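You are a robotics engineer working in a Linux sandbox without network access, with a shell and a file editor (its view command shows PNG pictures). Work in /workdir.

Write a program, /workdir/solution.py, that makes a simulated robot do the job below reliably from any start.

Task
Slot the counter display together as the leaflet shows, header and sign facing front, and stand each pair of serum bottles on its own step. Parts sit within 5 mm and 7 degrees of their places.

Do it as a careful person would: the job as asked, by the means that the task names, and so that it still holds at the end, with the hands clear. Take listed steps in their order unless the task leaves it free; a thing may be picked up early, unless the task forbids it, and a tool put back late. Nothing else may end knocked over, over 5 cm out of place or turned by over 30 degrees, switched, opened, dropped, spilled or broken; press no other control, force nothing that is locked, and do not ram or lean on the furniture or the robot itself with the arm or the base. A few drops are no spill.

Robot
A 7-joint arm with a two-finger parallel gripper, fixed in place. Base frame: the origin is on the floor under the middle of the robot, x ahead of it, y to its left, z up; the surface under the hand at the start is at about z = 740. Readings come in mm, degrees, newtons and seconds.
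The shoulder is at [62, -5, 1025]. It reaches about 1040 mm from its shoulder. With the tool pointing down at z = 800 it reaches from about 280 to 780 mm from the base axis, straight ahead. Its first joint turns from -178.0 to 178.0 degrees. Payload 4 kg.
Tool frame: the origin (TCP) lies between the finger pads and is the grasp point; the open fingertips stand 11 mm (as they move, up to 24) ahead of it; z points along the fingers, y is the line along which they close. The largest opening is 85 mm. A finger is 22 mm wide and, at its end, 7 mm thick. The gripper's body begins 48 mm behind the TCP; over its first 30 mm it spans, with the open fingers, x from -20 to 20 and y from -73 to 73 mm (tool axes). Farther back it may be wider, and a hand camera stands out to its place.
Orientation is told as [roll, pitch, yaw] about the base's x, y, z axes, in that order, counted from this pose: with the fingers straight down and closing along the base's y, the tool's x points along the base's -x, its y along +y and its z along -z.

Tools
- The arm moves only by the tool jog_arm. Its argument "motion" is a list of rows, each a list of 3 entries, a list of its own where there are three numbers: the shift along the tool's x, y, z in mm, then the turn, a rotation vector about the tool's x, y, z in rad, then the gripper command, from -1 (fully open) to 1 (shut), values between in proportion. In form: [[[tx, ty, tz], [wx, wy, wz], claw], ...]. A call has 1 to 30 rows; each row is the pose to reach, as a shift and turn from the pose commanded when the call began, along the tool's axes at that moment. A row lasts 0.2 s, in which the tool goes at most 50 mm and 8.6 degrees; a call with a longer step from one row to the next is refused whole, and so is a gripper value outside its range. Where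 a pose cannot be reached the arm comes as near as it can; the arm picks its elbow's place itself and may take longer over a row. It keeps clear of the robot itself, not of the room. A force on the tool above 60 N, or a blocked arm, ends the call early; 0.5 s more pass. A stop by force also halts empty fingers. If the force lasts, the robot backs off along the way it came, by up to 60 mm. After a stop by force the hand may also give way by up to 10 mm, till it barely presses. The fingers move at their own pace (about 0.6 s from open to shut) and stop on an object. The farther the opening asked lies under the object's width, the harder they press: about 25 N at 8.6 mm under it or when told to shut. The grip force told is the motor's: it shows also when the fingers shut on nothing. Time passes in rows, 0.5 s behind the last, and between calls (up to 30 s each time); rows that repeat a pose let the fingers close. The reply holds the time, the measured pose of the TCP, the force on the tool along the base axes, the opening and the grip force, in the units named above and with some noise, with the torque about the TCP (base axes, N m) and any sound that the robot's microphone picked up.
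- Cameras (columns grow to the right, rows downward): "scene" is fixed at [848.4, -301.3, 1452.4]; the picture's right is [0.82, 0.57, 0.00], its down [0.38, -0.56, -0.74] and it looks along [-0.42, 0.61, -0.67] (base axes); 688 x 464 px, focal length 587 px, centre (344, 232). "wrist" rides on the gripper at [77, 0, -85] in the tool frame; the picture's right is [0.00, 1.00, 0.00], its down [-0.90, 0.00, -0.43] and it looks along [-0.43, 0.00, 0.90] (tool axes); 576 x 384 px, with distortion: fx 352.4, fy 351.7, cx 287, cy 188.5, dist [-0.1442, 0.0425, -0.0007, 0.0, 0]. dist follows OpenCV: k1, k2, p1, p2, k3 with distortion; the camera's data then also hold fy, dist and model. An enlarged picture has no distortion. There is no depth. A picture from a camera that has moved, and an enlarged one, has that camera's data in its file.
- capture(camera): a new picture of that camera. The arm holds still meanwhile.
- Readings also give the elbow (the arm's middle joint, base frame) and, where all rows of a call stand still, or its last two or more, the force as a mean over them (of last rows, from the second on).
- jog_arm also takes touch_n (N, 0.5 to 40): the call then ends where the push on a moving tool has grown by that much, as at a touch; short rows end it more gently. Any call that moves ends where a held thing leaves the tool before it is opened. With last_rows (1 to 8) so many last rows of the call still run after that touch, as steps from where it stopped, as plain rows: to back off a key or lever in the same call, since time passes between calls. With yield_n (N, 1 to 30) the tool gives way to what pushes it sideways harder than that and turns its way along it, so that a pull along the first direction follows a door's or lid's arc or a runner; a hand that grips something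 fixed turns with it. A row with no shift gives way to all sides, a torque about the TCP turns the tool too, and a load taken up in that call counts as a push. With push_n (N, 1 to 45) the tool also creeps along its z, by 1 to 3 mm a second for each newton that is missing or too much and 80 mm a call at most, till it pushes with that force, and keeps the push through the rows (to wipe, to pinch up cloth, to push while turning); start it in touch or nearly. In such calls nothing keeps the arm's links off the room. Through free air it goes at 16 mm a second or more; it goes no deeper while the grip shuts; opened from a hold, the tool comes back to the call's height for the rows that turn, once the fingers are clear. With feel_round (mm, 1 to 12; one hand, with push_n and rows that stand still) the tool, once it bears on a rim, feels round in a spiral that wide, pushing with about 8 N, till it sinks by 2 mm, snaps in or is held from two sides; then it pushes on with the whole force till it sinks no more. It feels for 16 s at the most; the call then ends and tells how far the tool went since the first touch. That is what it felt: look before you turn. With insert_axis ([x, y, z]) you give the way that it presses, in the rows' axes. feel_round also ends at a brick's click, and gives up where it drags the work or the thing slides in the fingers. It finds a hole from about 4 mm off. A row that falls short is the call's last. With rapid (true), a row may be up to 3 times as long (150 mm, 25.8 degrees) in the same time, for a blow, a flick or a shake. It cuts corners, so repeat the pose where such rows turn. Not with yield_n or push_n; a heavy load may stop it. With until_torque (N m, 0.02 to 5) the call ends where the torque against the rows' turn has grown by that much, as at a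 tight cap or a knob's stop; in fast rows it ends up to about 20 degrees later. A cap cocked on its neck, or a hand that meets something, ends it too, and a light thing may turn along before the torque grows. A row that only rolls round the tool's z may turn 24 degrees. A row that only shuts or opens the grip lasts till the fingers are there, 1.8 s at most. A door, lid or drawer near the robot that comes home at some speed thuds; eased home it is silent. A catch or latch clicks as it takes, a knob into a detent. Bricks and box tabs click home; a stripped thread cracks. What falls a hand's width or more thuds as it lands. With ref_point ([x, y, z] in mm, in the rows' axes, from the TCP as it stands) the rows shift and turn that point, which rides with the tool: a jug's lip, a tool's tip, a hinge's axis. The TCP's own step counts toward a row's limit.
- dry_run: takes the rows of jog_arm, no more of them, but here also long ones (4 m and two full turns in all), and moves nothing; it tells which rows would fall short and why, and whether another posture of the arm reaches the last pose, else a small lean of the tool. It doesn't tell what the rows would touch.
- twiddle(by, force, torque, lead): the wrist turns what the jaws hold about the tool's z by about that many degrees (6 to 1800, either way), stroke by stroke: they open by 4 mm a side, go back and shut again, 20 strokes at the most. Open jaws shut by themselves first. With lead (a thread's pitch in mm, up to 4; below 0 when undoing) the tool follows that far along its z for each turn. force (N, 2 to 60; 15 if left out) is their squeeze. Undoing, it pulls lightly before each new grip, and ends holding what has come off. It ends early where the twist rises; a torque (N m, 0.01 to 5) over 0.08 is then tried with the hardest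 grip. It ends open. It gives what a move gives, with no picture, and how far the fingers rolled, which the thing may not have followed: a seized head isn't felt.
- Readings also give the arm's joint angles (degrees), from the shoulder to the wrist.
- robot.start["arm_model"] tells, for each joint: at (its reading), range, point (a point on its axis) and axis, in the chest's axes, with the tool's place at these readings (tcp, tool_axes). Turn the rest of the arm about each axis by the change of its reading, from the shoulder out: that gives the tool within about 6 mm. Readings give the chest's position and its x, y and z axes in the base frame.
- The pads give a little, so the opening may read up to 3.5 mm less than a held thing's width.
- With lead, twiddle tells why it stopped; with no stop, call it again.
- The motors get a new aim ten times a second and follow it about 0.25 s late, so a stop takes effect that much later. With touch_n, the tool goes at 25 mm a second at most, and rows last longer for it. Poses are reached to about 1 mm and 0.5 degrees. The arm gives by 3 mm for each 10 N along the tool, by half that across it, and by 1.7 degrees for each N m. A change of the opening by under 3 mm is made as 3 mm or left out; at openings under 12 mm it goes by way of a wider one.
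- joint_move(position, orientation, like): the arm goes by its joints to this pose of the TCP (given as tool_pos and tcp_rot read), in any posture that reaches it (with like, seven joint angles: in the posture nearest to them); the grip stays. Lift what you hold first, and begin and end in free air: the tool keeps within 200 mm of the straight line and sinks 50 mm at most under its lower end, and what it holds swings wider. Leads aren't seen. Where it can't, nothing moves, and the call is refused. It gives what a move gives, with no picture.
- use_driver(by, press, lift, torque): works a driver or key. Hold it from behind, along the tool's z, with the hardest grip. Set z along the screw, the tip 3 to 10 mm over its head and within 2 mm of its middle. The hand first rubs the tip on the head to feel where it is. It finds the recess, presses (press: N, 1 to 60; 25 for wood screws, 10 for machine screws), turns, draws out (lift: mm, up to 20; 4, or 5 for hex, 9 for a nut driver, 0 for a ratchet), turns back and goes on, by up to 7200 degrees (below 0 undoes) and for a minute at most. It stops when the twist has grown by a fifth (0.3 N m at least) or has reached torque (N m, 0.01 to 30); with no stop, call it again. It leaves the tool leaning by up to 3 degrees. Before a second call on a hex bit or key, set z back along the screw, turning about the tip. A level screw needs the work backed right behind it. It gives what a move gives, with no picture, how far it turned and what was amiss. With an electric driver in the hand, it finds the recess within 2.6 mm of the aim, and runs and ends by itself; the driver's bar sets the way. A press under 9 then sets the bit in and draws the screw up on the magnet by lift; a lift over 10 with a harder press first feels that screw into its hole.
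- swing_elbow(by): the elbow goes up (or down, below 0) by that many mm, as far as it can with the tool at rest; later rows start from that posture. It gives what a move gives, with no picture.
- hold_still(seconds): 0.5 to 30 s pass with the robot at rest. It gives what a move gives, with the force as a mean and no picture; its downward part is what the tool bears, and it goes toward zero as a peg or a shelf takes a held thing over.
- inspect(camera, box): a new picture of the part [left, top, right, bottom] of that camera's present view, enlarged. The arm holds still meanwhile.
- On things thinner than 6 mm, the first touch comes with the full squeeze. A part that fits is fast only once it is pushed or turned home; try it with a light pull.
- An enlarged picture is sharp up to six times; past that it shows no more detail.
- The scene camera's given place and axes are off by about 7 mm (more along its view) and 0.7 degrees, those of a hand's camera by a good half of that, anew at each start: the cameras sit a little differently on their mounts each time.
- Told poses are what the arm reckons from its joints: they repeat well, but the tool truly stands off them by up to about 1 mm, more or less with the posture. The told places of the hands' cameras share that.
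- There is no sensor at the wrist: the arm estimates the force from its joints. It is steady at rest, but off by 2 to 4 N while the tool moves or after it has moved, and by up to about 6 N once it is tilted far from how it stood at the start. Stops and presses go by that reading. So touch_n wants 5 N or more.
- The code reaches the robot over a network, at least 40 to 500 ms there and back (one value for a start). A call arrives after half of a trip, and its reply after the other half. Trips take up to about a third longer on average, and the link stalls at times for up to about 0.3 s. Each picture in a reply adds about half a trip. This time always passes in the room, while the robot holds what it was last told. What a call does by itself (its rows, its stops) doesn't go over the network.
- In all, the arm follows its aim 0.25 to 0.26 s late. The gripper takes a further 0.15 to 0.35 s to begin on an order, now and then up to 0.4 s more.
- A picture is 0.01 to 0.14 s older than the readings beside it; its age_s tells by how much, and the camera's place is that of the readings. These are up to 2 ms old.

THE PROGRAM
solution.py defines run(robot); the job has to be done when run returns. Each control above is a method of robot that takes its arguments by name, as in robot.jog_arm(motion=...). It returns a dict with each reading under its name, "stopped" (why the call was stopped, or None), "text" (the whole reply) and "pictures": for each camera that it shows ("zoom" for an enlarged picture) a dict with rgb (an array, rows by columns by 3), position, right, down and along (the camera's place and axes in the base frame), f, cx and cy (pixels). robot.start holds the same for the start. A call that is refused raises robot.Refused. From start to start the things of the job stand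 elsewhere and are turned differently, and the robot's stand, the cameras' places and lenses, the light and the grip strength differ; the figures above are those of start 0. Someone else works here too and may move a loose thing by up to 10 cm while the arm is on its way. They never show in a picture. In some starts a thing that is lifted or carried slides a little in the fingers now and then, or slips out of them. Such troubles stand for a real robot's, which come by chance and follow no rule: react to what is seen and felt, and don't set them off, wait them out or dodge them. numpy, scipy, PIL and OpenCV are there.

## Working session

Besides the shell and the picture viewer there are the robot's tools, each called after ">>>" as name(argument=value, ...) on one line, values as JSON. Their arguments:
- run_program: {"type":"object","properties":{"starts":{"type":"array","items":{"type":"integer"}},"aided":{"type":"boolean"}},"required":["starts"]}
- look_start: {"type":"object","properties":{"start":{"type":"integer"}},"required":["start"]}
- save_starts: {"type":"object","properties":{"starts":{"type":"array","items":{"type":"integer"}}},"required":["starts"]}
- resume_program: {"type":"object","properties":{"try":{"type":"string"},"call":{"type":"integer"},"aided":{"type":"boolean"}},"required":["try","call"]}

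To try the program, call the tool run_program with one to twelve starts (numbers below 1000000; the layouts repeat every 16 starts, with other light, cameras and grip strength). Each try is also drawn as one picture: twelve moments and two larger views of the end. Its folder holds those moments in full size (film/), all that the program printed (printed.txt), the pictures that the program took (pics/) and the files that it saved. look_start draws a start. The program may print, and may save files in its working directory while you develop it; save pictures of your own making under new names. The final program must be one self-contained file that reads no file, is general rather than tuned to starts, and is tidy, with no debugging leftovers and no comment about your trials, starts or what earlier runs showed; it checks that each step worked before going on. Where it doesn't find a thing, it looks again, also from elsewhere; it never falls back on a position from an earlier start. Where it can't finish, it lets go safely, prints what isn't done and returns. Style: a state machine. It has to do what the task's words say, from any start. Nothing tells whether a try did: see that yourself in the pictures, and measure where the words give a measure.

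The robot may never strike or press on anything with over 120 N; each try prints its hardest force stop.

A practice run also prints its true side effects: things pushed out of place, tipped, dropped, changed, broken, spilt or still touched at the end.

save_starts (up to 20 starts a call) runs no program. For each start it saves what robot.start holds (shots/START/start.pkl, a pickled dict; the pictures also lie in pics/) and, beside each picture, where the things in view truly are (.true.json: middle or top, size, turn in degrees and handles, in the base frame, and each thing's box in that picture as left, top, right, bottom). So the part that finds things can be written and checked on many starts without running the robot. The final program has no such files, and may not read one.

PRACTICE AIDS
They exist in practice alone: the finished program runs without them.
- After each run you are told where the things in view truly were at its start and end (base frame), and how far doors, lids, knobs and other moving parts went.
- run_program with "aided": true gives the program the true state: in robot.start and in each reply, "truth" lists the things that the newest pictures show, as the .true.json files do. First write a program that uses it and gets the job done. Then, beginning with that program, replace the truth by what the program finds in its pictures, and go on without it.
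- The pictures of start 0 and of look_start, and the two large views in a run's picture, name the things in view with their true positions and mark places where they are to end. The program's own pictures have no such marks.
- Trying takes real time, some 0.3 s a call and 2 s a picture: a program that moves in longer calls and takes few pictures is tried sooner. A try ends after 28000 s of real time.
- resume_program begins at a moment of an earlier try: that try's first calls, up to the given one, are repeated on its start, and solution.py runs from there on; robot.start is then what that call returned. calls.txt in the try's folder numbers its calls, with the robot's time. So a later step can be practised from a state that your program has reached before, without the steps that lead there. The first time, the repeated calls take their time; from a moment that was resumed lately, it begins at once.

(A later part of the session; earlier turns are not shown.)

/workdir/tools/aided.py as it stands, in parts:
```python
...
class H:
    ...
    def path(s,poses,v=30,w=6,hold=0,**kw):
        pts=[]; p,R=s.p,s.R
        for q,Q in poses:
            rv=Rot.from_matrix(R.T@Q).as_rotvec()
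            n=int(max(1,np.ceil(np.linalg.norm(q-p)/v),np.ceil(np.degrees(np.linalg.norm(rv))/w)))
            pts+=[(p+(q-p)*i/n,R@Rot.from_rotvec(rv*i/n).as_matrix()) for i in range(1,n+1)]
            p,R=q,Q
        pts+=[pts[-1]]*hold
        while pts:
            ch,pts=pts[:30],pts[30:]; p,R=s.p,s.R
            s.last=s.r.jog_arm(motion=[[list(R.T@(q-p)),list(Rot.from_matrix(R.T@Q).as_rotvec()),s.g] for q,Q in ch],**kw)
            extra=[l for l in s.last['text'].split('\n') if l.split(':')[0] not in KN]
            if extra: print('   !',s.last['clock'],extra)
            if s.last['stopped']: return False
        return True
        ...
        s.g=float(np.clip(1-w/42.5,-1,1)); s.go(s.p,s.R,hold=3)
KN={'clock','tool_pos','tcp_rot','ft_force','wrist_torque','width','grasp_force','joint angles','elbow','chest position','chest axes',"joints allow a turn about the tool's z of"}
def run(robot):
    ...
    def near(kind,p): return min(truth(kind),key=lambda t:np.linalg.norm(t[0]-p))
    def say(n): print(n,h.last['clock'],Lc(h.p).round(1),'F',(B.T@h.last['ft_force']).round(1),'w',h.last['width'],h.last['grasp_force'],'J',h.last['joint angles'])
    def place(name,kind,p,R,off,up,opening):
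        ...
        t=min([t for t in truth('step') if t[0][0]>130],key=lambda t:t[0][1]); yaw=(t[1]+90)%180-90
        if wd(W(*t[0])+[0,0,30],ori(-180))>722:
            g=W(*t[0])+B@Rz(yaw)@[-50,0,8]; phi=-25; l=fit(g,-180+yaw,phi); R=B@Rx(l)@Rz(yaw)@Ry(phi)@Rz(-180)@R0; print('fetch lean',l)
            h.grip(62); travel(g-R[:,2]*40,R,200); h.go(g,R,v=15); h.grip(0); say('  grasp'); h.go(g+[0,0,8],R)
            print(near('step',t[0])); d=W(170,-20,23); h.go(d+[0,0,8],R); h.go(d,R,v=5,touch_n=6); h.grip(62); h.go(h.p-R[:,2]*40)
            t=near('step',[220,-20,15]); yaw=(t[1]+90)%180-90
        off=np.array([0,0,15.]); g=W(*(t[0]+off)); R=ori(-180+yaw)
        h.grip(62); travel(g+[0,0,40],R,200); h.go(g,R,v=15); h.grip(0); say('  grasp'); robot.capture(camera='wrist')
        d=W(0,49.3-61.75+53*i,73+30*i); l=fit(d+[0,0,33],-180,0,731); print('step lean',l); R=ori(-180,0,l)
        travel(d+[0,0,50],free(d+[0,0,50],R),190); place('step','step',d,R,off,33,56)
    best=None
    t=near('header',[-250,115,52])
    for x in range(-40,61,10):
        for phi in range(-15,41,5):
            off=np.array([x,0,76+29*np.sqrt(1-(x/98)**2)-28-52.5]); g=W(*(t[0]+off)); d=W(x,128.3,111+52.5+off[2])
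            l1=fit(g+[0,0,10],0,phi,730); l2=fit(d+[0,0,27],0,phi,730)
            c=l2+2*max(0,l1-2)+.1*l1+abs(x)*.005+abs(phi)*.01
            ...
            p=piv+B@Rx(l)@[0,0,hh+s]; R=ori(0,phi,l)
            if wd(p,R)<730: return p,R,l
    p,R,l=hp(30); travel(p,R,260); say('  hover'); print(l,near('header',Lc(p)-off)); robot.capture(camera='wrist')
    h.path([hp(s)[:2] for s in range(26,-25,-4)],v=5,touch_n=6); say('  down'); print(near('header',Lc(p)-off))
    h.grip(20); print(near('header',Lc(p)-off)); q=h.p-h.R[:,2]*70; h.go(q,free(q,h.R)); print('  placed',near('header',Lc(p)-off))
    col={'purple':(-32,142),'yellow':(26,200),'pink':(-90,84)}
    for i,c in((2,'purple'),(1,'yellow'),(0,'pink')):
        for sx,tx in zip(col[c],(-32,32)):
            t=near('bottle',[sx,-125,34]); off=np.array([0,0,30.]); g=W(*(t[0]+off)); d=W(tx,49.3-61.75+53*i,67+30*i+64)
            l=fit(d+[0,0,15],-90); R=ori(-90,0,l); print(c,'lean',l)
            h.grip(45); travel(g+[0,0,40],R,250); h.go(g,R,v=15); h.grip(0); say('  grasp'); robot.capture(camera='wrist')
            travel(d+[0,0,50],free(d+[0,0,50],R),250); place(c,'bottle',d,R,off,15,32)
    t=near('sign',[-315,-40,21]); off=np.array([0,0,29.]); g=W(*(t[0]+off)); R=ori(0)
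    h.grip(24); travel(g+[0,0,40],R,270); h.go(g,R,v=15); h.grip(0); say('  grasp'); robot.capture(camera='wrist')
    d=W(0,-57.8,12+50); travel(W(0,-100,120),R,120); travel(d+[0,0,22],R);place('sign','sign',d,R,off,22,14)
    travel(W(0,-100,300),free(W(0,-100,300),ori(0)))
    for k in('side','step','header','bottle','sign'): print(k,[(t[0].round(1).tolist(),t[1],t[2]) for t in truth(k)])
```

>>> run_program(starts=[0], aided=true)

```text
start 0: the program ran to its end; ended at 413 s after 314 calls; force stops 0; side effects: none; picture: runs/006_start0/film.png
truly, at the start (base frame, mm): display side middle [313.0, 397.0, 824.0], turned -45.0 degrees; display side middle [270.0, 440.0, 824.0], turned -45.0 degrees; display step middle [712.0, 217.0, 763.0], turned -45.0 degrees; serum bottle middle [429.0, 168.0, 782.0], turned -20.0 degrees; serum bottle middle [313.0, 301.0, 782.0], turned -23.0 degrees; display step middle [655.0, 161.0, 763.0], turned -45.0 degrees; serum bottle middle [511.0, 86.0, 782.0], turned 30.0 degrees; serum bottle middle [400.0, 219.0, 782.0], turned -45.0 degrees; display step middle [599.0, 104.0, 763.0], turned -45.0 degrees; serum bottle middle [346.0, 250.0, 782.0], turned -70.0 degrees; serum bottle middle [470.0, 127.0, 782.0], turned 5.0 degrees; display header middle [362.0, 574.0, 800.0], turned -45.0 degrees; display sign middle [206.0, 511.0, 769.0], turned -45.0 degrees; display plinth middle [486.0, 345.0, 761.0], turned -45.0 degrees; display work board middle [458.0, 316.0, 750.0], turned -45.0 degrees
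truly, at the end (base frame, mm): display side middle [542.0, 302.0, 830.0], turned -45.0 degrees; display side middle [443.0, 401.0, 830.0], turned -45.0 degrees; display step middle [524.0, 382.0, 867.0], turned -45.0 degrees; serum bottle middle [472.0, 285.0, 850.0], turned -20.0 degrees; serum bottle middle [427.0, 330.0, 850.0], turned -23.0 degrees; display step middle [486.0, 345.0, 837.0], turned -45.0 degrees; serum bottle middle [508.0, 322.0, 880.0], turned 31.0 degrees; serum bottle middle [464.0, 369.0, 880.0], turned -45.0 degrees; display step middle [449.0, 308.0, 807.0], turned -45.0 degrees; serum bottle middle [501.0, 405.0, 910.0], turned -70.0 degrees; serum bottle middle [546.0, 360.0, 910.0], turned 5.0 degrees; display header middle [548.0, 408.0, 912.0], turned -45.0 degrees; display sign middle [416.0, 276.0, 781.0], turned -45.0 degrees; display work board middle [458.0, 316.0, 750.0], turned -45.0 degrees; display plinth middle [486.0, 345.0, 761.0], turned -45.0 degrees
 321.1 [ -91.9 -112.3   64.1] F [ 0.6 -0.4 -0.8] w 25.5 24.2 J [46.2, 31.8, -5.2, 114.7, 5.2, 33.8, -9.8]
  hover: in-hand error [0.1 0.6 0. ] (22.0, 0)
   ! 336.0 ["stopped in row 4: the force on the tool changed by as much as was asked; the commanded pose now lies on the row's line, as far along as the tool got"]
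  down 336.0 [-31.5 -11.7 132.1] F [ 0.1 -0.2  0.9] w 25.5 24.7 J [39.1, 34.4, -4.2, 91.2, 2.8, 54.3, 0.6]
   depth left 1.1
   ! 337.6 ['mean force: [0.07, -0.13, 0.3]']
  placed pink (array([-32.07291693, -12.41205807, 102.        ]), 22.0, 0)
pink lean 0.0
   ! 340.7 ['mean force: [1.19, 0.39, 0.18]']
   ! 350.4 ['mean force: [-0.43, 0.21, -0.33]']
  grasp 350.4 [  83.7 -125.3   64.3] F [-0.5 -0.2 -0.4] w 25.5 25.0 J [22.2, 32.4, -2.7, 113.0, 2.0, 34.4, 18.8]
  hover: in-hand error [-0.7  0.3 -0.5] (25.0, 0)
   ! 365.4 ["stopped in row 4: the force on the tool changed by as much as was asked; the commanded pose now lies on the row's line, as far along as the tool got"]
  down 365.4 [ 31.6 -12.6 132.4] F [-0.1 -0.1  0.8] w 25.5 24.8 J [32.4, 35.2, -3.6, 89.7, 2.7, 55.1, 7.9]
   depth left 1.4
   ! 367.2 ['mean force: [-0.19, 0.07, 0.38]']
  placed pink (array([ 32.27380016, -11.70495129, 102.        ]), 25.0, 0)
   ! 370.3 ['mean force: [0.25, 0.28, -0.37]']
   ! 381.7 ['mean force: [-0.05, 0.7, 0.45]']
  grasp 381.7 [-314.6  -39.2   50.1] F [-0.6  0.4  0.6] w 4.0 21.1 J [59.9, 48.5, -24.0, 86.0, 22.8, 50.7, 43.3]
   ! 385.4 ['mean force: [1.14, 0.54, 0.39]']
   ! 397.3 ['mean force: [-0.12, -0.7, -0.75]']
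  hover: in-hand error [ 0.2 -0.4  0.4] (0.0, 1)
   ! 402.1 ["stopped in row 5: the force on the tool changed by as much as was asked; the commanded pose now lies on the row's line, as far along as the tool got"]
  down 402.1 [ -0.4 -57.4  61.9] F [ 0.7 -0.   0.8] w 4.0 20.7 J [21.1, 39.7, -24.8, 103.2, 23.3, 42.2, 76.9]
   depth left -0.1
   ! 404.0 ['mean force: [0.25, -0.53, 0.35]']
  placed sign (array([ -0.96021856, -57.66689207,  33.        ]), 0.0, 0)
   ! 409.2 ['mean force: [0.75, 0.68, 0.24]']
side [([69.8, 49.8, 82.0], 0.0, 0), ([-70.3, 49.8, 82.0], 0.0, 0)]
step [([0.5, 93.7, 119.0], 0.0, 0), ([-0.3, 40.6, 89.0], 0.0, 0), ([-0.3, -11.7, 59.0], 0.0, 0)]
header [([-1.0, 129.0, 164.0], 0.0, 0)]
bottle [([32.3, -11.7, 102.0], 25.0, 0), ([-31.4, -11.7, 102.0], 22.0, 0), ([31.6, 39.9, 132.0], 76.0, 0), ([-32.8, 42.0, 132.0], 0.0, 0), ([-32.1, 93.7, 162.0], -25.0, 0), ([31.6, 93.7, 162.0], 50.0, 0)]
sign [([-1.0, -57.7, 33.0], 0.0, 0)]
```

```bash
cd /workdir; grep -v -e "mean force" -e "changed by as much" runs/006_start0/printed.txt | cut -c1-170 | head -48
```

```text
home 7.3 [-2.00e-01 -2.99e+01  3.00e+02] F [0.4 0.1 0.8] w 85.1 0.0 J [38.2, 23.7, 0.5, 75.9, -0.2, 80.5, 7.4]
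side lean 0.0
  grasp 19.0 [-159.5   -8.6  104.5] F [-0.3 -0.1 -0.2] w 5.9 23.6 J [54.8, 38.3, -2.7, 89.8, 2.1, 52.3, -13.2]
  hover: in-hand error [ 0.1 -0.4 -0.5] (0.0, 0)
  down 34.6 [ 69.4  84.2 110.6] F [ 0.1 -1.7  3.7] w 5.9 23.5 J [32.2, 49.2, -0.9, 65.7, 0.6, 65.3, 11.9]
   depth left 0.6
  placed side (array([69.75045956, 48.39912511, 82.        ]), 0.0, 0)
side lean 0.0
  grasp 48.9 [-220.3   -9.   103.7] F [ 1.1  0.7 -0.6] w 5.9 23.8 J [61.5, 39.8, -2.5, 86.8, 1.7, 53.4, -19.6]
  hover: in-hand error [ 0.7 -1.2 -1. ] (0.0, 0)
  down 64.9 [-69.8  84.7 109.3] F [-0.1 -0.8  3.4] w 5.9 23.6 J [44.7, 47.3, -2.5, 69.9, 1.9, 62.6, -2.3]
   depth left -0.7
  placed side (array([-70.25668312,  48.39912511,  82.        ]), 0.0, 0)
  grasp 81.2 [250.8 -50.2  29. ] F [ 0.6 -0.4  0.8] w 44.0 24.3 J [19.6, 49.6, 15.8, 84.1, -16.1, 48.5, -43.6]
step lean 0.0
  hover: in-hand error [-0.8  0.3  0.5] (0.0, 0)
  down 96.3 [  0.2 -12.5  73.3] F [-0.2 -0.4  4.8] w 44.0 24.4 J [48.1, 40.1, 15.8, 94.7, -13.9, 47.0, -71.6]
   depth left 0.3
  placed step (array([ -0.25311178, -13.11916485,  59.        ]), 0.0, 0)
  grasp 111.4 [250.6  29.4  30.9] F [-0.6  0.   0.3] w 44.0 25.2 J [22.2, 57.0, 15.7, 66.1, -15.3, 58.9, -50.7]
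step lean 0.0
  hover: in-hand error [-0.5  0.1 -0.8] (0.0, 0)
  down 126.8 [  0.6  40.2 104.8] F [-0.5  0.5 -0.3] w 44.0 24.8 J [47.8, 43.1, 16.4, 80.9, -13.5, 58.0, -73.2]
   depth left 1.8
  placed step (array([ 0.453995  , 39.91384374, 89.        ]), 0.0, 0)
  grasp 141.1 [250.2 109.4  29.5] F [ 1.  -0.6  0. ] w 44.0 24.0 J [23.2, 67.3, 15.6, 42.1, -14.8, 71.8, -57.4]
step lean 0.0
  hover: in-hand error [ 0.1 -0.3 -0.1] (0.0, 1)
  down 156.3 [  0.3  93.8 133.6] F [ 0.2 -1.3  4. ] w 44.0 24.2 J [47.5, 47.8, 17.0, 65.3, -13.2, 68.6, -76.0]
   depth left 0.6
  placed step (array([  0.453995  ,  93.65395911, 119.        ]), 0.0, 0)
header (np.float64(0.0), 0, 0, np.float64(0.0), np.float64(0.0))
  grasp 174.6 [-249.9  115.2   75.9] F [-0.4  0.8 -0.5] w 5.9 23.5 J [55.3, 59.3, -17.9, 53.1, 16.3, 69.6, 64.5]
  lifted 176.4 [-250.1  115.3   97.2] F [ 0.3  1.1 -1.4] w 5.9 23.5 J [55.4, 58.1, -18.1, 51.8, 16.1, 72.1, 64.8]
  hover 183.1 [  0.9 128.4 241.9] F [-0.4  0.  -0.5] w 5.9 23.8 J [33.7, 51.1, -19.3, 39.3, 14.9, 91.2, 89.2]
0.0 (array([  1.16110178, 128.30219139, 218.        ]), 0.0, 0)
  down 186.7 [ -0.7 128.4 188.6] F [-0.1 -0.5 -0.4] w 5.9 23.1 J [32.9, 51.9, -19.3, 47.5, 15.2, 82.4, 87.9]
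(array([ -0.25311178, 128.30219139, 165.        ]), 0.0, 0)
(array([ -0.25311178, 128.30219139, 165.        ]), 0.0, 0)
  placed (array([ -0.25311178, 128.30219139, 165.        ]), 0.0, 0)
purple lean 0.0
  grasp 204.1 [ -31.7 -124.5   63.5] F [ 0.1 -0.4 -0.9] w 25.5 24.9 J [38.9, 30.6, -2.7, 117.3, 2.5, 32.1, 1.7]
  hover: in-hand error [-0.3 -0.3  0.8] (-25.0, 0)
  down 218.5 [-32.   93.6 191.5] F [-1.1  0.7  3.4] w 25.5 25.0 J [40.7, 44.4, -3.7, 59.8, 2.6, 75.8, 1.0]
   depth left 0.5
  placed purple (array([-31.36581015,  92.94685233, 162.        ]), -25.0, 0)
purple lean 0.0
  grasp 233.1 [ 142.5 -124.2   64.2] F [-0.1  0.6  0. ] w 25.5 25.0 J [16.6, 34.6, -0.9, 107.9, 1.2, 37.6, 26.7]
```

View /workdir/runs/006_start0/film.png

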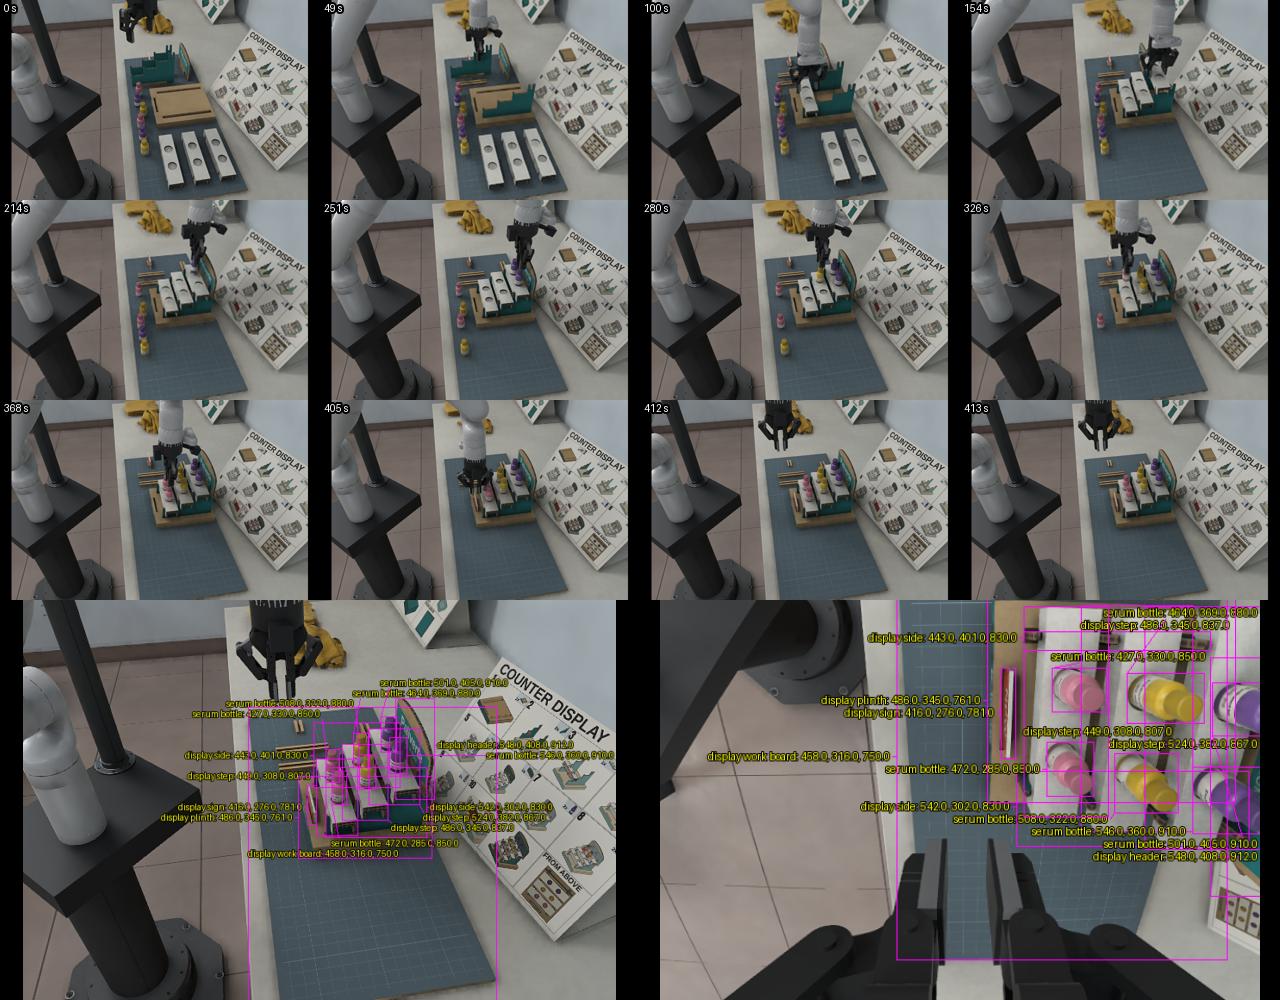

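```bash
cd /workdir; cat >> tools/base.py <<'E'
import builtins
def print(*a):
    with open('log.txt','a') as f: builtins.print(*a,file=f)
np.set_printoptions(suppress=True,precision=1)
E
sed -i "s/KN={'clock',/KN={'mean force','clock',/; s/if extra: print('   !',s.last\['clock'\],extra)/if extra and 'changed by as much' not in extra[0]: print('   !',s.last['clock'],extra)/; s/,'J',h.last\['joint angles'\])/,'J4',h.last['joint angles'][3])/; s/67+30\*i+64/68+30*i+64/; s/73+30\*i)/74+30*i)/" tools/aided.py
cat tools/base.py tools/aided.py > solution.py
```

```text
(no output)
```

>>> run_program(starts=[1,3,4,5,7,9,10,12], aided=true)

```text
start 1: the program ran to its end; ended at 537 s after 328 calls; force stops 0; side effects: cd pink0 on the floor; picture: runs/007_start1/film.png
truly, at the start (base frame, mm): display side middle [383.0, 397.0, 824.0], turned -45.0 degrees; display side middle [341.0, 440.0, 824.0], turned -45.0 degrees; display step middle [783.0, 217.0, 763.0], turned -45.0 degrees; serum bottle middle [499.0, 185.0, 782.0], turned -29.0 degrees; serum bottle middle [367.0, 291.0, 782.0], turned 71.0 degrees; display step middle [726.0, 161.0, 763.0], turned -45.0 degrees; serum bottle middle [581.0, 86.0, 782.0], turned 30.0 degrees; serum bottle middle [458.0, 209.0, 782.0], turned -45.0 degrees; display step middle [670.0, 104.0, 763.0], turned -45.0 degrees; serum bottle middle [417.0, 250.0, 782.0], turned -70.0 degrees; serum bottle middle [540.0, 127.0, 782.0], turned 5.0 degrees; display header middle [433.0, 574.0, 800.0], turned -45.0 degrees; display sign middle [277.0, 511.0, 769.0], turned -45.0 degrees
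truly, at the end (base frame, mm): display side middle [606.0, 307.0, 830.0], turned -46.0 degrees; display side middle [508.0, 407.0, 830.0], turned -46.0 degrees; display step middle [594.0, 382.0, 885.0], turned -45.0 degrees; serum bottle middle [316.0, -28.0, 13.0], turned 148.0 degrees; serum bottle middle [468.0, 360.0, 835.0], turned 43.0 degrees; display step middle [551.0, 351.0, 837.0], turned -46.0 degrees; serum bottle middle [553.0, 350.0, 865.0], turned 44.0 degrees; serum bottle middle [503.0, 405.0, 865.0], turned 41.0 degrees; display step middle [515.0, 312.0, 807.0], turned -46.0 degrees; serum bottle middle [572.0, 405.0, 928.0], turned -72.0 degrees; serum bottle middle [508.0, 318.0, 835.0], turned -81.0 degrees; display header middle [618.0, 407.0, 932.0], turned -46.0 degrees; display sign middle [485.0, 277.0, 788.0], turned -46.0 degrees; display plinth middle [555.0, 345.0, 761.0], turned -46.0 degrees; display work board middle [528.0, 316.0, 750.0], turned -45.0 degrees

start 3: the program ran to its end; ended at 404 s after 325 calls; force stops 1, the hardest at 78 N; side effects: none; picture: runs/007_start3/film.png
truly, at the start (base frame, mm): display side middle [277.0, 574.0, 824.0], turned -45.0 degrees; display side middle [235.0, 617.0, 824.0], turned -45.0 degrees; display step middle [677.0, 394.0, 763.0], turned -45.0 degrees; serum bottle middle [393.0, 345.0, 782.0], turned -20.0 degrees; serum bottle middle [252.0, 500.0, 782.0], turned -98.0 degrees; display step middle [620.0, 337.0, 763.0], turned -45.0 degrees; serum bottle middle [475.0, 263.0, 782.0], turned 30.0 degrees; serum bottle middle [358.0, 399.0, 782.0], turned 75.0 degrees; display step middle [564.0, 281.0, 763.0], turned -45.0 degrees; serum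 bottle middle [311.0, 427.0, 782.0], turned -70.0 degrees; serum bottle middle [434.0, 304.0, 782.0], turned 5.0 degrees; display header middle [327.0, 751.0, 800.0], turned -45.0 degrees; display sign middle [171.0, 687.0, 769.0], turned -45.0 degrees; display work board middle [422.0, 493.0, 750.0], turned -45.0 degrees; display plinth middle [451.0, 522.0, 761.0], turned -45.0 degrees
truly, at the end (base frame, mm): display side middle [499.0, 481.0, 830.0], turned -46.0 degrees; display side middle [401.0, 581.0, 830.0], turned -46.0 degrees; display step middle [479.0, 550.0, 896.0], turned -46.0 degrees; serum bottle middle [378.0, 303.0, 761.0], turned -65.0 degrees; serum bottle middle [301.0, 469.0, 772.0], turned -57.0 degrees; display step middle [443.0, 525.0, 837.0], turned -46.0 degrees; serum bottle middle [476.0, 500.0, 886.0], turned 30.0 degrees; serum bottle middle [216.0, 0.0, 59.0], turned -129.0 degrees; display step middle [408.0, 486.0, 807.0], turned -46.0 degrees; serum bottle middle [480.0, 595.0, 945.0], turned -81.0 degrees; serum bottle middle [523.0, 547.0, 945.0], turned -2.0 degrees; display header middle [513.0, 584.0, 933.0], turned -46.0 degrees; display sign middle [362.0, 434.0, 766.0], turned -46.0 degrees; display plinth middle [448.0, 519.0, 761.0], turned -46.0 degrees; display work board middle [418.0, 489.0, 750.0], turned -45.0 degrees

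start 4: the program ran to its end; ended at 422 s after 327 calls; force stops 0; side effects: none; picture: runs/007_start4/film.png
truly, at the start (base frame, mm): display side middle [383.0, 468.0, 824.0], turned -45.0 degrees; display side middle [341.0, 511.0, 824.0], turned -45.0 degrees; display step middle [783.0, 288.0, 763.0], turned -45.0 degrees; serum bottle middle [503.0, 256.0, 782.0], turned -175.0 degrees; serum bottle middle [376.0, 362.0, 782.0], turned -95.0 degrees; display step middle [726.0, 231.0, 763.0], turned -45.0 degrees; serum bottle middle [581.0, 157.0, 782.0], turned 30.0 degrees; serum bottle middle [458.0, 280.0, 782.0], turned -45.0 degrees; display step middle [670.0, 175.0, 763.0], turned -45.0 degrees; serum bottle middle [417.0, 321.0, 782.0], turned -70.0 degrees; serum bottle middle [540.0, 198.0, 782.0], turned 5.0 degrees; display header middle [433.0, 645.0, 800.0], turned -45.0 degrees; display sign middle [277.0, 581.0, 769.0], turned -45.0 degrees
truly, at the end (base frame, mm): display side middle [613.0, 373.0, 830.0], turned -45.0 degrees; display side middle [514.0, 472.0, 830.0], turned -45.0 degrees; display step middle [557.0, 416.0, 837.0], turned -45.0 degrees; serum bottle middle [542.0, 355.0, 850.0], turned -180.0 degrees; serum bottle middle [496.0, 400.0, 850.0], turned -94.0 degrees; display step middle [595.0, 453.0, 867.0], turned -45.0 degrees; serum bottle middle [579.0, 394.0, 880.0], turned 34.0 degrees; serum bottle middle [534.0, 439.0, 880.0], turned -45.0 degrees; display step middle [519.0, 379.0, 807.0], turned -44.0 degrees; serum bottle middle [571.0, 476.0, 910.0], turned -70.0 degrees; serum bottle middle [617.0, 431.0, 910.0], turned 5.0 degrees; display header middle [620.0, 479.0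, 912.0], turned -45.0 degrees; display sign middle [489.0, 347.0, 781.0], turned -45.0 degrees; display plinth middle [558.0, 416.0, 761.0], turned -45.0 degrees; display work board middle [529.0, 388.0, 750.0], turned -45.0 degrees

start 5: the program ran to its end; ended at 383 s after 314 calls; force stops 0; side effects: none; picture: runs/007_start5/film.png
truly, at the start (base frame, mm): display side middle [313.0, 468.0, 824.0], turned -45.0 degrees; display side middle [270.0, 511.0, 824.0], turned -45.0 degrees; display step middle [712.0, 288.0, 763.0], turned -45.0 degrees; serum bottle middle [429.0, 239.0, 782.0], turned -20.0 degrees; serum bottle middle [305.0, 362.0, 782.0], turned -95.0 degrees; display step middle [655.0, 231.0, 763.0], turned -45.0 degrees; serum bottle middle [491.0, 149.0, 782.0], turned 39.0 degrees; serum bottle middle [387.0, 280.0, 782.0], turned -45.0 degrees; display step middle [590.0, 201.0, 763.0], turned 137.0 degrees; serum bottle middle [346.0, 321.0, 782.0], turned -70.0 degrees; serum bottle middle [470.0, 198.0, 782.0], turned 5.0 degrees; display header middle [362.0, 645.0, 800.0], turned -45.0 degrees; display sign middle [206.0, 581.0, 769.0], turned -45.0 degrees; display work board middle [457.0, 387.0, 750.0], turned -45.0 degrees; display plinth middle [486.0, 416.0, 761.0], turned -45.0 degrees
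truly, at the end (base frame, mm): display side middle [541.0, 372.0, 830.0], turned -45.0 degrees; display side middle [443.0, 472.0, 830.0], turned -45.0 degrees; display step middle [523.0, 453.0, 867.0], turned -45.0 degrees; serum bottle middle [471.0, 355.0, 850.0], turned -18.0 degrees; serum bottle middle [427.0, 402.0, 850.0], turned -95.0 degrees; display step middle [486.0, 416.0, 837.0], turned -46.0 degrees; serum bottle middle [509.0, 393.0, 880.0], turned 39.0 degrees; serum bottle middle [462.0, 438.0, 880.0], turned -51.0 degrees; display step middle [449.0, 378.0, 807.0], turned 135.0 degrees; serum bottle middle [501.0, 477.0, 910.0], turned -71.0 degrees; serum bottle middle [546.0, 431.0, 910.0], turned 5.0 degrees; display header middle [548.0, 477.0, 912.0], turned -45.0 degrees; display sign middle [416.0, 347.0, 781.0], turned -45.0 degrees; display plinth middle [486.0, 416.0, 761.0], turned -45.0 degrees; display work board middle [457.0, 387.0, 750.0], turned -45.0 degrees

start 7: the program ran to its end; ended at 408 s after 328 calls; force stops 0; side effects: none; picture: runs/007_start7/film.png
truly, at the start (base frame, mm): display side middle [313.0, 468.0, 824.0], turned -45.0 degrees; display side middle [270.0, 511.0, 824.0], turned -45.0 degrees; display step middle [739.0, 286.0, 763.0], turned -32.0 degrees; serum bottle middle [429.0, 239.0, 782.0], turned -20.0 degrees; serum bottle middle [284.0, 385.0, 782.0], turned 146.0 degrees; display step middle [655.0, 231.0, 763.0], turned -45.0 degrees; serum bottle middle [511.0, 157.0, 782.0], turned 30.0 degrees; serum bottle middle [387.0, 280.0, 782.0], turned -45.0 degrees; display step middle [599.0, 175.0, 763.0], turned -45.0 degrees; serum bottle middle [346.0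, 321.0, 782.0], turned -70.0 degrees; serum bottle middle [470.0, 198.0, 782.0], turned 5.0 degrees; display header middle [362.0, 645.0, 800.0], turned -45.0 degrees; display sign middle [206.0, 581.0, 769.0], turned -45.0 degrees
truly, at the end (base frame, mm): display side middle [489.0, 282.0, 775.0], turned -49.0 degrees; display side middle [445.0, 470.0, 830.0], turned -49.0 degrees; display step middle [522.0, 449.0, 835.0], turned -49.0 degrees; serum bottle middle [423.0, 316.0, 787.0], turned -143.0 degrees; serum bottle middle [424.0, 405.0, 848.0], turned 146.0 degrees; display step middle [484.0, 412.0, 820.0], turned -49.0 degrees; serum bottle middle [611.0, 250.0, 761.0], turned -99.0 degrees; serum bottle middle [505.0, 378.0, 838.0], turned 58.0 degrees; display step middle [444.0, 381.0, 799.0], turned -48.0 degrees; serum bottle middle [507.0, 467.0, 887.0], turned -104.0 degrees; serum bottle middle [730.0, 412.0, 753.0], turned 47.0 degrees; display header middle [567.0, 459.0, 878.0], turned -46.0 degrees; display sign middle [418.0, 346.0, 795.0], turned -45.0 degrees; display plinth middle [479.0, 416.0, 761.0], turned -49.0 degrees; display work board middle [457.0, 387.0, 750.0], turned -45.0 degrees

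start 9: the program ran to its end; ended at 418 s after 328 calls; force stops 0; side effects: none; picture: runs/007_start9/film.png
truly, at the start (base frame, mm): display side middle [348.0, 503.0, 824.0], turned -45.0 degrees; display side middle [305.0, 546.0, 824.0], turned -45.0 degrees; display step middle [747.0, 323.0, 763.0], turned -45.0 degrees; serum bottle middle [464.0, 274.0, 782.0], turned -20.0 degrees; serum bottle middle [341.0, 397.0, 782.0], turned -95.0 degrees; display step middle [691.0, 267.0, 763.0], turned -45.0 degrees; serum bottle middle [546.0, 192.0, 782.0], turned 30.0 degrees; serum bottle middle [423.0, 315.0, 782.0], turned -45.0 degrees; display step middle [634.0, 210.0, 763.0], turned -45.0 degrees; serum bottle middle [397.0, 351.0, 782.0], turned -71.0 degrees; serum bottle middle [505.0, 233.0, 782.0], turned 5.0 degrees; display header middle [397.0, 680.0, 800.0], turned -45.0 degrees; display sign middle [242.0, 617.0, 769.0], turned -45.0 degrees
truly, at the end (base frame, mm): display side middle [571.0, 413.0, 830.0], turned -45.0 degrees; display side middle [472.0, 512.0, 830.0], turned -45.0 degrees; display step middle [559.0, 489.0, 885.0], turned -45.0 degrees; serum bottle middle [481.0, 417.0, 835.0], turned 44.0 degrees; serum bottle middle [429.0, 470.0, 835.0], turned -135.0 degrees; display step middle [515.0, 457.0, 837.0], turned -45.0 degrees; serum bottle middle [517.0, 457.0, 865.0], turned 45.0 degrees; serum bottle middle [468.0, 507.0, 865.0], turned 43.0 degrees; display step middle [479.0, 418.0, 807.0], turned -45.0 degrees; serum bottle middle [536.0, 512.0, 928.0], turned -70.0 degrees; serum bottle middle [580.0, 466.0, 928.0], turned 4.0 degrees; display header middle [581.0, 511.0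, 933.0], turned -45.0 degrees; display sign middle [449.0, 383.0, 788.0], turned -45.0 degrees; display plinth middle [519.0, 451.0, 761.0], turned -45.0 degrees; display work board middle [493.0, 422.0, 750.0], turned -45.0 degrees; display leaflet middle [731.0, 576.0, 873.0], turned -44.0 degrees

start 10: the program ran to its end; ended at 439 s after 342 calls; force stops 0; side effects: none; picture: runs/007_start10/film.png
truly, at the start (base frame, mm): display side middle [454.0, 468.0, 824.0], turned -45.0 degrees; display side middle [412.0, 511.0, 824.0], turned -45.0 degrees; display step middle [853.0, 288.0, 763.0], turned -45.0 degrees; serum bottle middle [570.0, 239.0, 782.0], turned -20.0 degrees; serum bottle middle [436.0, 355.0, 782.0], turned 142.0 degrees; display step middle [797.0, 231.0, 763.0], turned -45.0 degrees; serum bottle middle [652.0, 157.0, 782.0], turned 30.0 degrees; serum bottle middle [529.0, 280.0, 782.0], turned -45.0 degrees; display step middle [740.0, 175.0, 763.0], turned -45.0 degrees; serum bottle middle [488.0, 321.0, 782.0], turned -70.0 degrees; serum bottle middle [611.0, 198.0, 782.0], turned 5.0 degrees; display header middle [503.0, 645.0, 800.0], turned -45.0 degrees; display sign middle [348.0, 581.0, 769.0], turned -45.0 degrees; display work board middle [599.0, 387.0, 750.0], turned -45.0 degrees; display plinth middle [628.0, 416.0, 761.0], turned -45.0 degrees
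truly, at the end (base frame, mm): display side middle [733.0, 277.0, 830.0], turned -29.0 degrees; display side middle [611.0, 346.0, 830.0], turned -29.0 degrees; display step middle [688.0, 510.0, 755.0], turned -73.0 degrees; serum bottle middle [760.0, 293.0, 808.0], turned -36.0 degrees; serum bottle middle [330.0, 383.0, 782.0], turned 132.0 degrees; display step middle [668.0, 304.0, 837.0], turned -30.0 degrees; serum bottle middle [779.0, 394.0, 753.0], turned 34.0 degrees; serum bottle middle [837.0, 387.0, 753.0], turned -20.0 degrees; display step middle [639.0, 259.0, 807.0], turned -29.0 degrees; serum bottle middle [730.0, 250.0, 886.0], turned -71.0 degrees; serum bottle middle [767.0, 265.0, 782.0], turned 178.0 degrees; display header middle [389.0, 643.0, 762.0], turned -55.0 degrees; display sign middle [546.0, 349.0, 786.0], turned -44.0 degrees; display work board middle [496.0, 386.0, 750.0], turned -55.0 degrees; display plinth middle [661.0, 307.0, 761.0], turned -29.0 degrees

start 12: the program ran to its end; ended at 466 s after 342 calls; force stops 0; side effects: none; picture: runs/007_start12/film.png
truly, at the start (base frame, mm): display side middle [419.0, 433.0, 824.0], turned -45.0 degrees; display side middle [376.0, 475.0, 824.0], turned -45.0 degrees; display step middle [818.0, 252.0, 763.0], turned -45.0 degrees; serum bottle middle [549.0, 211.0, 782.0], turned 156.0 degrees; serum bottle middle [419.0, 337.0, 782.0], turned -121.0 degrees; display step middle [762.0, 196.0, 763.0], turned -45.0 degrees; serum bottle middle [640.0, 124.0, 782.0], turned -106.0 degrees; serum bottle middle [494.0, 245.0, 782.0], turned -45.0 degrees; display step middle [705.0, 139.0, 763.0], turned -45.0 degrees; serum bottle middle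 [453.0, 286.0, 782.0], turned -70.0 degrees; serum bottle middle [576.0, 163.0, 782.0], turned 5.0 degrees; display header middle [468.0, 610.0, 800.0], turned -45.0 degrees; display sign middle [313.0, 546.0, 769.0], turned -45.0 degrees
truly, at the end (base frame, mm): display side middle [648.0, 337.0, 830.0], turned -45.0 degrees; display side middle [549.0, 436.0, 830.0], turned -45.0 degrees; display step middle [631.0, 418.0, 867.0], turned -45.0 degrees; serum bottle middle [577.0, 320.0, 850.0], turned 156.0 degrees; serum bottle middle [532.0, 365.0, 850.0], turned -122.0 degrees; display step middle [593.0, 380.0, 837.0], turned -45.0 degrees; serum bottle middle [615.0, 357.0, 880.0], turned -106.0 degrees; serum bottle middle [570.0, 402.0, 880.0], turned -45.0 degrees; display step middle [556.0, 343.0, 807.0], turned -45.0 degrees; serum bottle middle [579.0, 469.0, 895.0], turned -135.0 degrees; serum bottle middle [629.0, 416.0, 895.0], turned 45.0 degrees; display header middle [666.0, 433.0, 932.0], turned -45.0 degrees; display sign middle [522.0, 313.0, 788.0], turned -45.0 degrees; display plinth middle [592.0, 381.0, 761.0], turned -45.0 degrees; display work board middle [564.0, 353.0, 750.0], turned -45.0 degrees
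```

```bash
cd /workdir; for s in 1 3; do echo "=== $s"; grep -v -e "lean 0.0" runs/007_start$s/log.txt | sed 's/np.float64//g; s/array//g' | cut -c1-150 | head -40; done
```

```text
=== 1
home 9.1 [  0.1 -30.1 299.7] F [ 1.1 -1.8  3. ] w 85.1 0.1 J4 62.4
  grasp 23.2 [-159.7   -8.9  103.6] F [ 0.6 -0.6  4.7] w 5.9 22.3 J4 81.0
  hover: in-hand error [ 0.4 -0.7  0.6] (0.0, 1)
  down 43.2 [ 69.9  85.3 124.2] F [-0.4  1.2  1.8] w 5.9 23.0 J4 43.5
   depth left 14.2
  placed side (([69.9, 47.2, 82. ]), 0.0, 0)
  grasp 61.0 [-219.5   -8.8  103.7] F [-0.8 -0.6  3.5] w 5.9 21.8 J4 77.9
  hover: in-hand error [-0.6  0.2 -0.1] (0.0, 0)
  down 80.6 [-70.   85.6 126.3] F [ 0.1 -2.7  2.1] w 5.9 22.6 J4 52.1
   depth left 16.3
  placed side (([-69.4,  49.3,  82. ]), 0.0, 0)
  grasp 100.0 [250.4 -49.9  29.9] F [ 0.6 -0.2  2.4] w 44.0 24.4 J4 66.3
  hover: in-hand error [-0.1  0.2  0. ] (0.0, 0)
  down 119.4 [ -0.1 -12.2  74. ] F [-0.8 -0.6  4.3] w 44.0 24.4 J4 81.5
   depth left 0.0
  placed step (([ -0.8, -12.2,  59. ]), 0.0, 0)
  grasp 137.4 [249.6  30.7  30.4] F [-1.2 -0.2  3.7] w 44.0 23.7 J4 41.0
  hover: in-hand error [0.9 0.2 0.2] (0.0, 0)
  down 156.4 [ -0.1  40.7 104.1] F [-0.8 -0.6  5.3] w 44.0 24.0 J4 66.1
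   depth left 0.1
  placed step (([ 0.6, 41.5, 89. ]), 0.0, 0)
  grasp 174.8 [200.1 110.3  24.9] F [-0.  -0.1  4.1] w 44.0 23.4 J4 42.0
(([250.2, 110.1,  20. ]), 1.0, 0)
  grasp 197.1 [221.  -18.6  30.3] F [ 0.3 -2.7  3.9] w 44.0 23.9 J4 62.0
  hover: in-hand error [-0.4  0.1 -0.2] (0.0, 0)
  down 216.1 [  0.3  93.3 152.5] F [-1.6 -1.3  2.1] w 44.0 23.8 J4 44.3
   depth left 18.5
  placed step (([ -0.8,  93.8, 137. ]), 0.0, 0)
header ((0.1), -10, -5, (0.0), (0.0))
  grasp 237.7 [-260.4  114.8   76.2] F [ 0.6 -1.8  2.4] w 5.9 22.5 J4 35.0
  lifted 240.3 [-260.2  114.5   95.2] F [-2.4 -1.   1.5] w 5.9 22.6 J4 32.4
  hover 248.3 [-10.  125.5 241.2] F [ 0.8 -2.1  2.9] w 5.9 22.9 J4 13.7
1.5 (([ -0.1, 125.7, 217. ]), 0.0, 1)
  down 252.8 [ -9.5 128.3 207.9] F [-0.8 -0.6  1. ] w 5.9 22.5 J4 19.6
(([  1.3, 128.5, 184. ]), 0.0, 0)
(([ -0.1, 128.5, 184. ]), 0.0, 0)
  placed (([ -0.1, 128.5, 184. ]), 0.0, 0)
  grasp 274.5 [ -32.2 -124.5   64.3] F [-0.5 -1.3  2.4] w 25.5 23.8 J4 107.1
  hover: in-hand error [0.1 0.1 6.3] (-25.0, 12)
  down 293.0 [-32.5  93.8 199.6] F [-1.3 -1.3  3.1] w 25.5 23.7 J4 39.4
=== 3
home 6.2 [  0.4 -29.8 299.8] F [-2.7 -0.7  2.6] w 85.2 0.0 J4 49.6
  grasp 17.2 [-159.8   -8.2  104.5] F [-3.4 -1.7  0.5] w 6.0 40.1 J4 53.2
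  hover: in-hand error [ 0.3 -0.8 -0.1] (0.0, 0)
  down 32.2 [ 70.1  85.3 110.2] F [-2.9 -1.2  3.3] w 6.0 40.4 J4 34.5
   depth left 0.2
  placed side (([70.5, 48. , 82. ]), 0.0, 0)
side lean 2.5
  grasp 45.6 [-220.2   -9.1  104. ] F [-1.3  0.2  1.6] w 6.0 40.0 J4 47.9
  hover: in-hand error [ 1.2  0.  -0.6] (0.0, 0)
  down 60.5 [-69.5  85.4 109.9] F [-1.3 -0.1  5.4] w 6.0 39.9 J4 30.1
   depth left -0.1
  placed side (([-68.8,  48.8,  82. ]), 0.0, 0)
  grasp 75.5 [250.1 -49.9  30. ] F [-1.4 -0.7  2.4] w 44.1 41.9 J4 77.6
  hover: in-hand error [ 0.2 -0.1  0.3] (0.0, 0)
  down 90.1 [  0.  -12.8  74. ] F [-0.9  1.3  2.2] w 44.1 41.8 J4 70.0
   depth left 0.0
  placed step (([ -0.3, -12.8,  59. ]), 0.0, 0)
  grasp 103.5 [250.3  29.3  30. ] F [-0.1  0.8  2. ] w 44.1 41.0 J4 54.9
  hover: in-hand error [-0.5  0.6 -0.3] (0.0, 0)
  down 118.2 [  0.1  40.8 104.2] F [-2.8  0.8  3.2] w 44.1 42.0 J4 51.6
   depth left 0.2
  placed step (([ 0.5, 40.3, 89. ]), 0.0, 0)
  grasp 132.1 [200.1 110.7  24.6] F [-0.1 -1.3  1.9] w 44.1 41.6 J4 27.5
(([249.4, 109.6,  20. ]), 0.0, 0)
  grasp 149.1 [220.4 -18.9  29.8] F [0.4 0.9 2.7] w 44.1 41.7 J4 71.5
step lean 0.5
  hover: in-hand error [-0.5  0.6 18.1] (0.0, 37)
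  down 163.8 [ -0.8  93.9 154.7] F [-1.6  0.9  2.8] w 52.8 41.2 J4 21.6
   depth left 20.7
  placed step (([ -0.3,  87.6, 148. ]), 0.0, 71)
header ((8.15), -10, 40, (2.0), (7.5))
  grasp 182.6 [-260.   116.1   75.7] F [-2.5  0.4  1.7] w 6.0 40.5 J4 17.1
  lifted 184.2 [-260.3  114.2   97.2] F [-2.5  1.  -0.1] w 6.0 40.2 J4 19.4
  hover 190.4 [-10.5 117.7 240.1] F [-1.6  0.1 -0.1] w 6.0 40.4 J4 17.1
6.75 (([ -1. , 120.9, 217. ]), 0.0, 7)
  down 192.2 [-10.2 119.4 232.9] F [-0.6  0.9  1.2] w 6.0 41.0 J4 13.5
(([ -0.3, 121.6, 210. ]), 0.0, 6)
(([  7.5, 127.9, 195. ]), 1.0, 11)
  placed (([  7.5, 130.8, 195. ]), 1.0, 10)
purple lean 5.5
```

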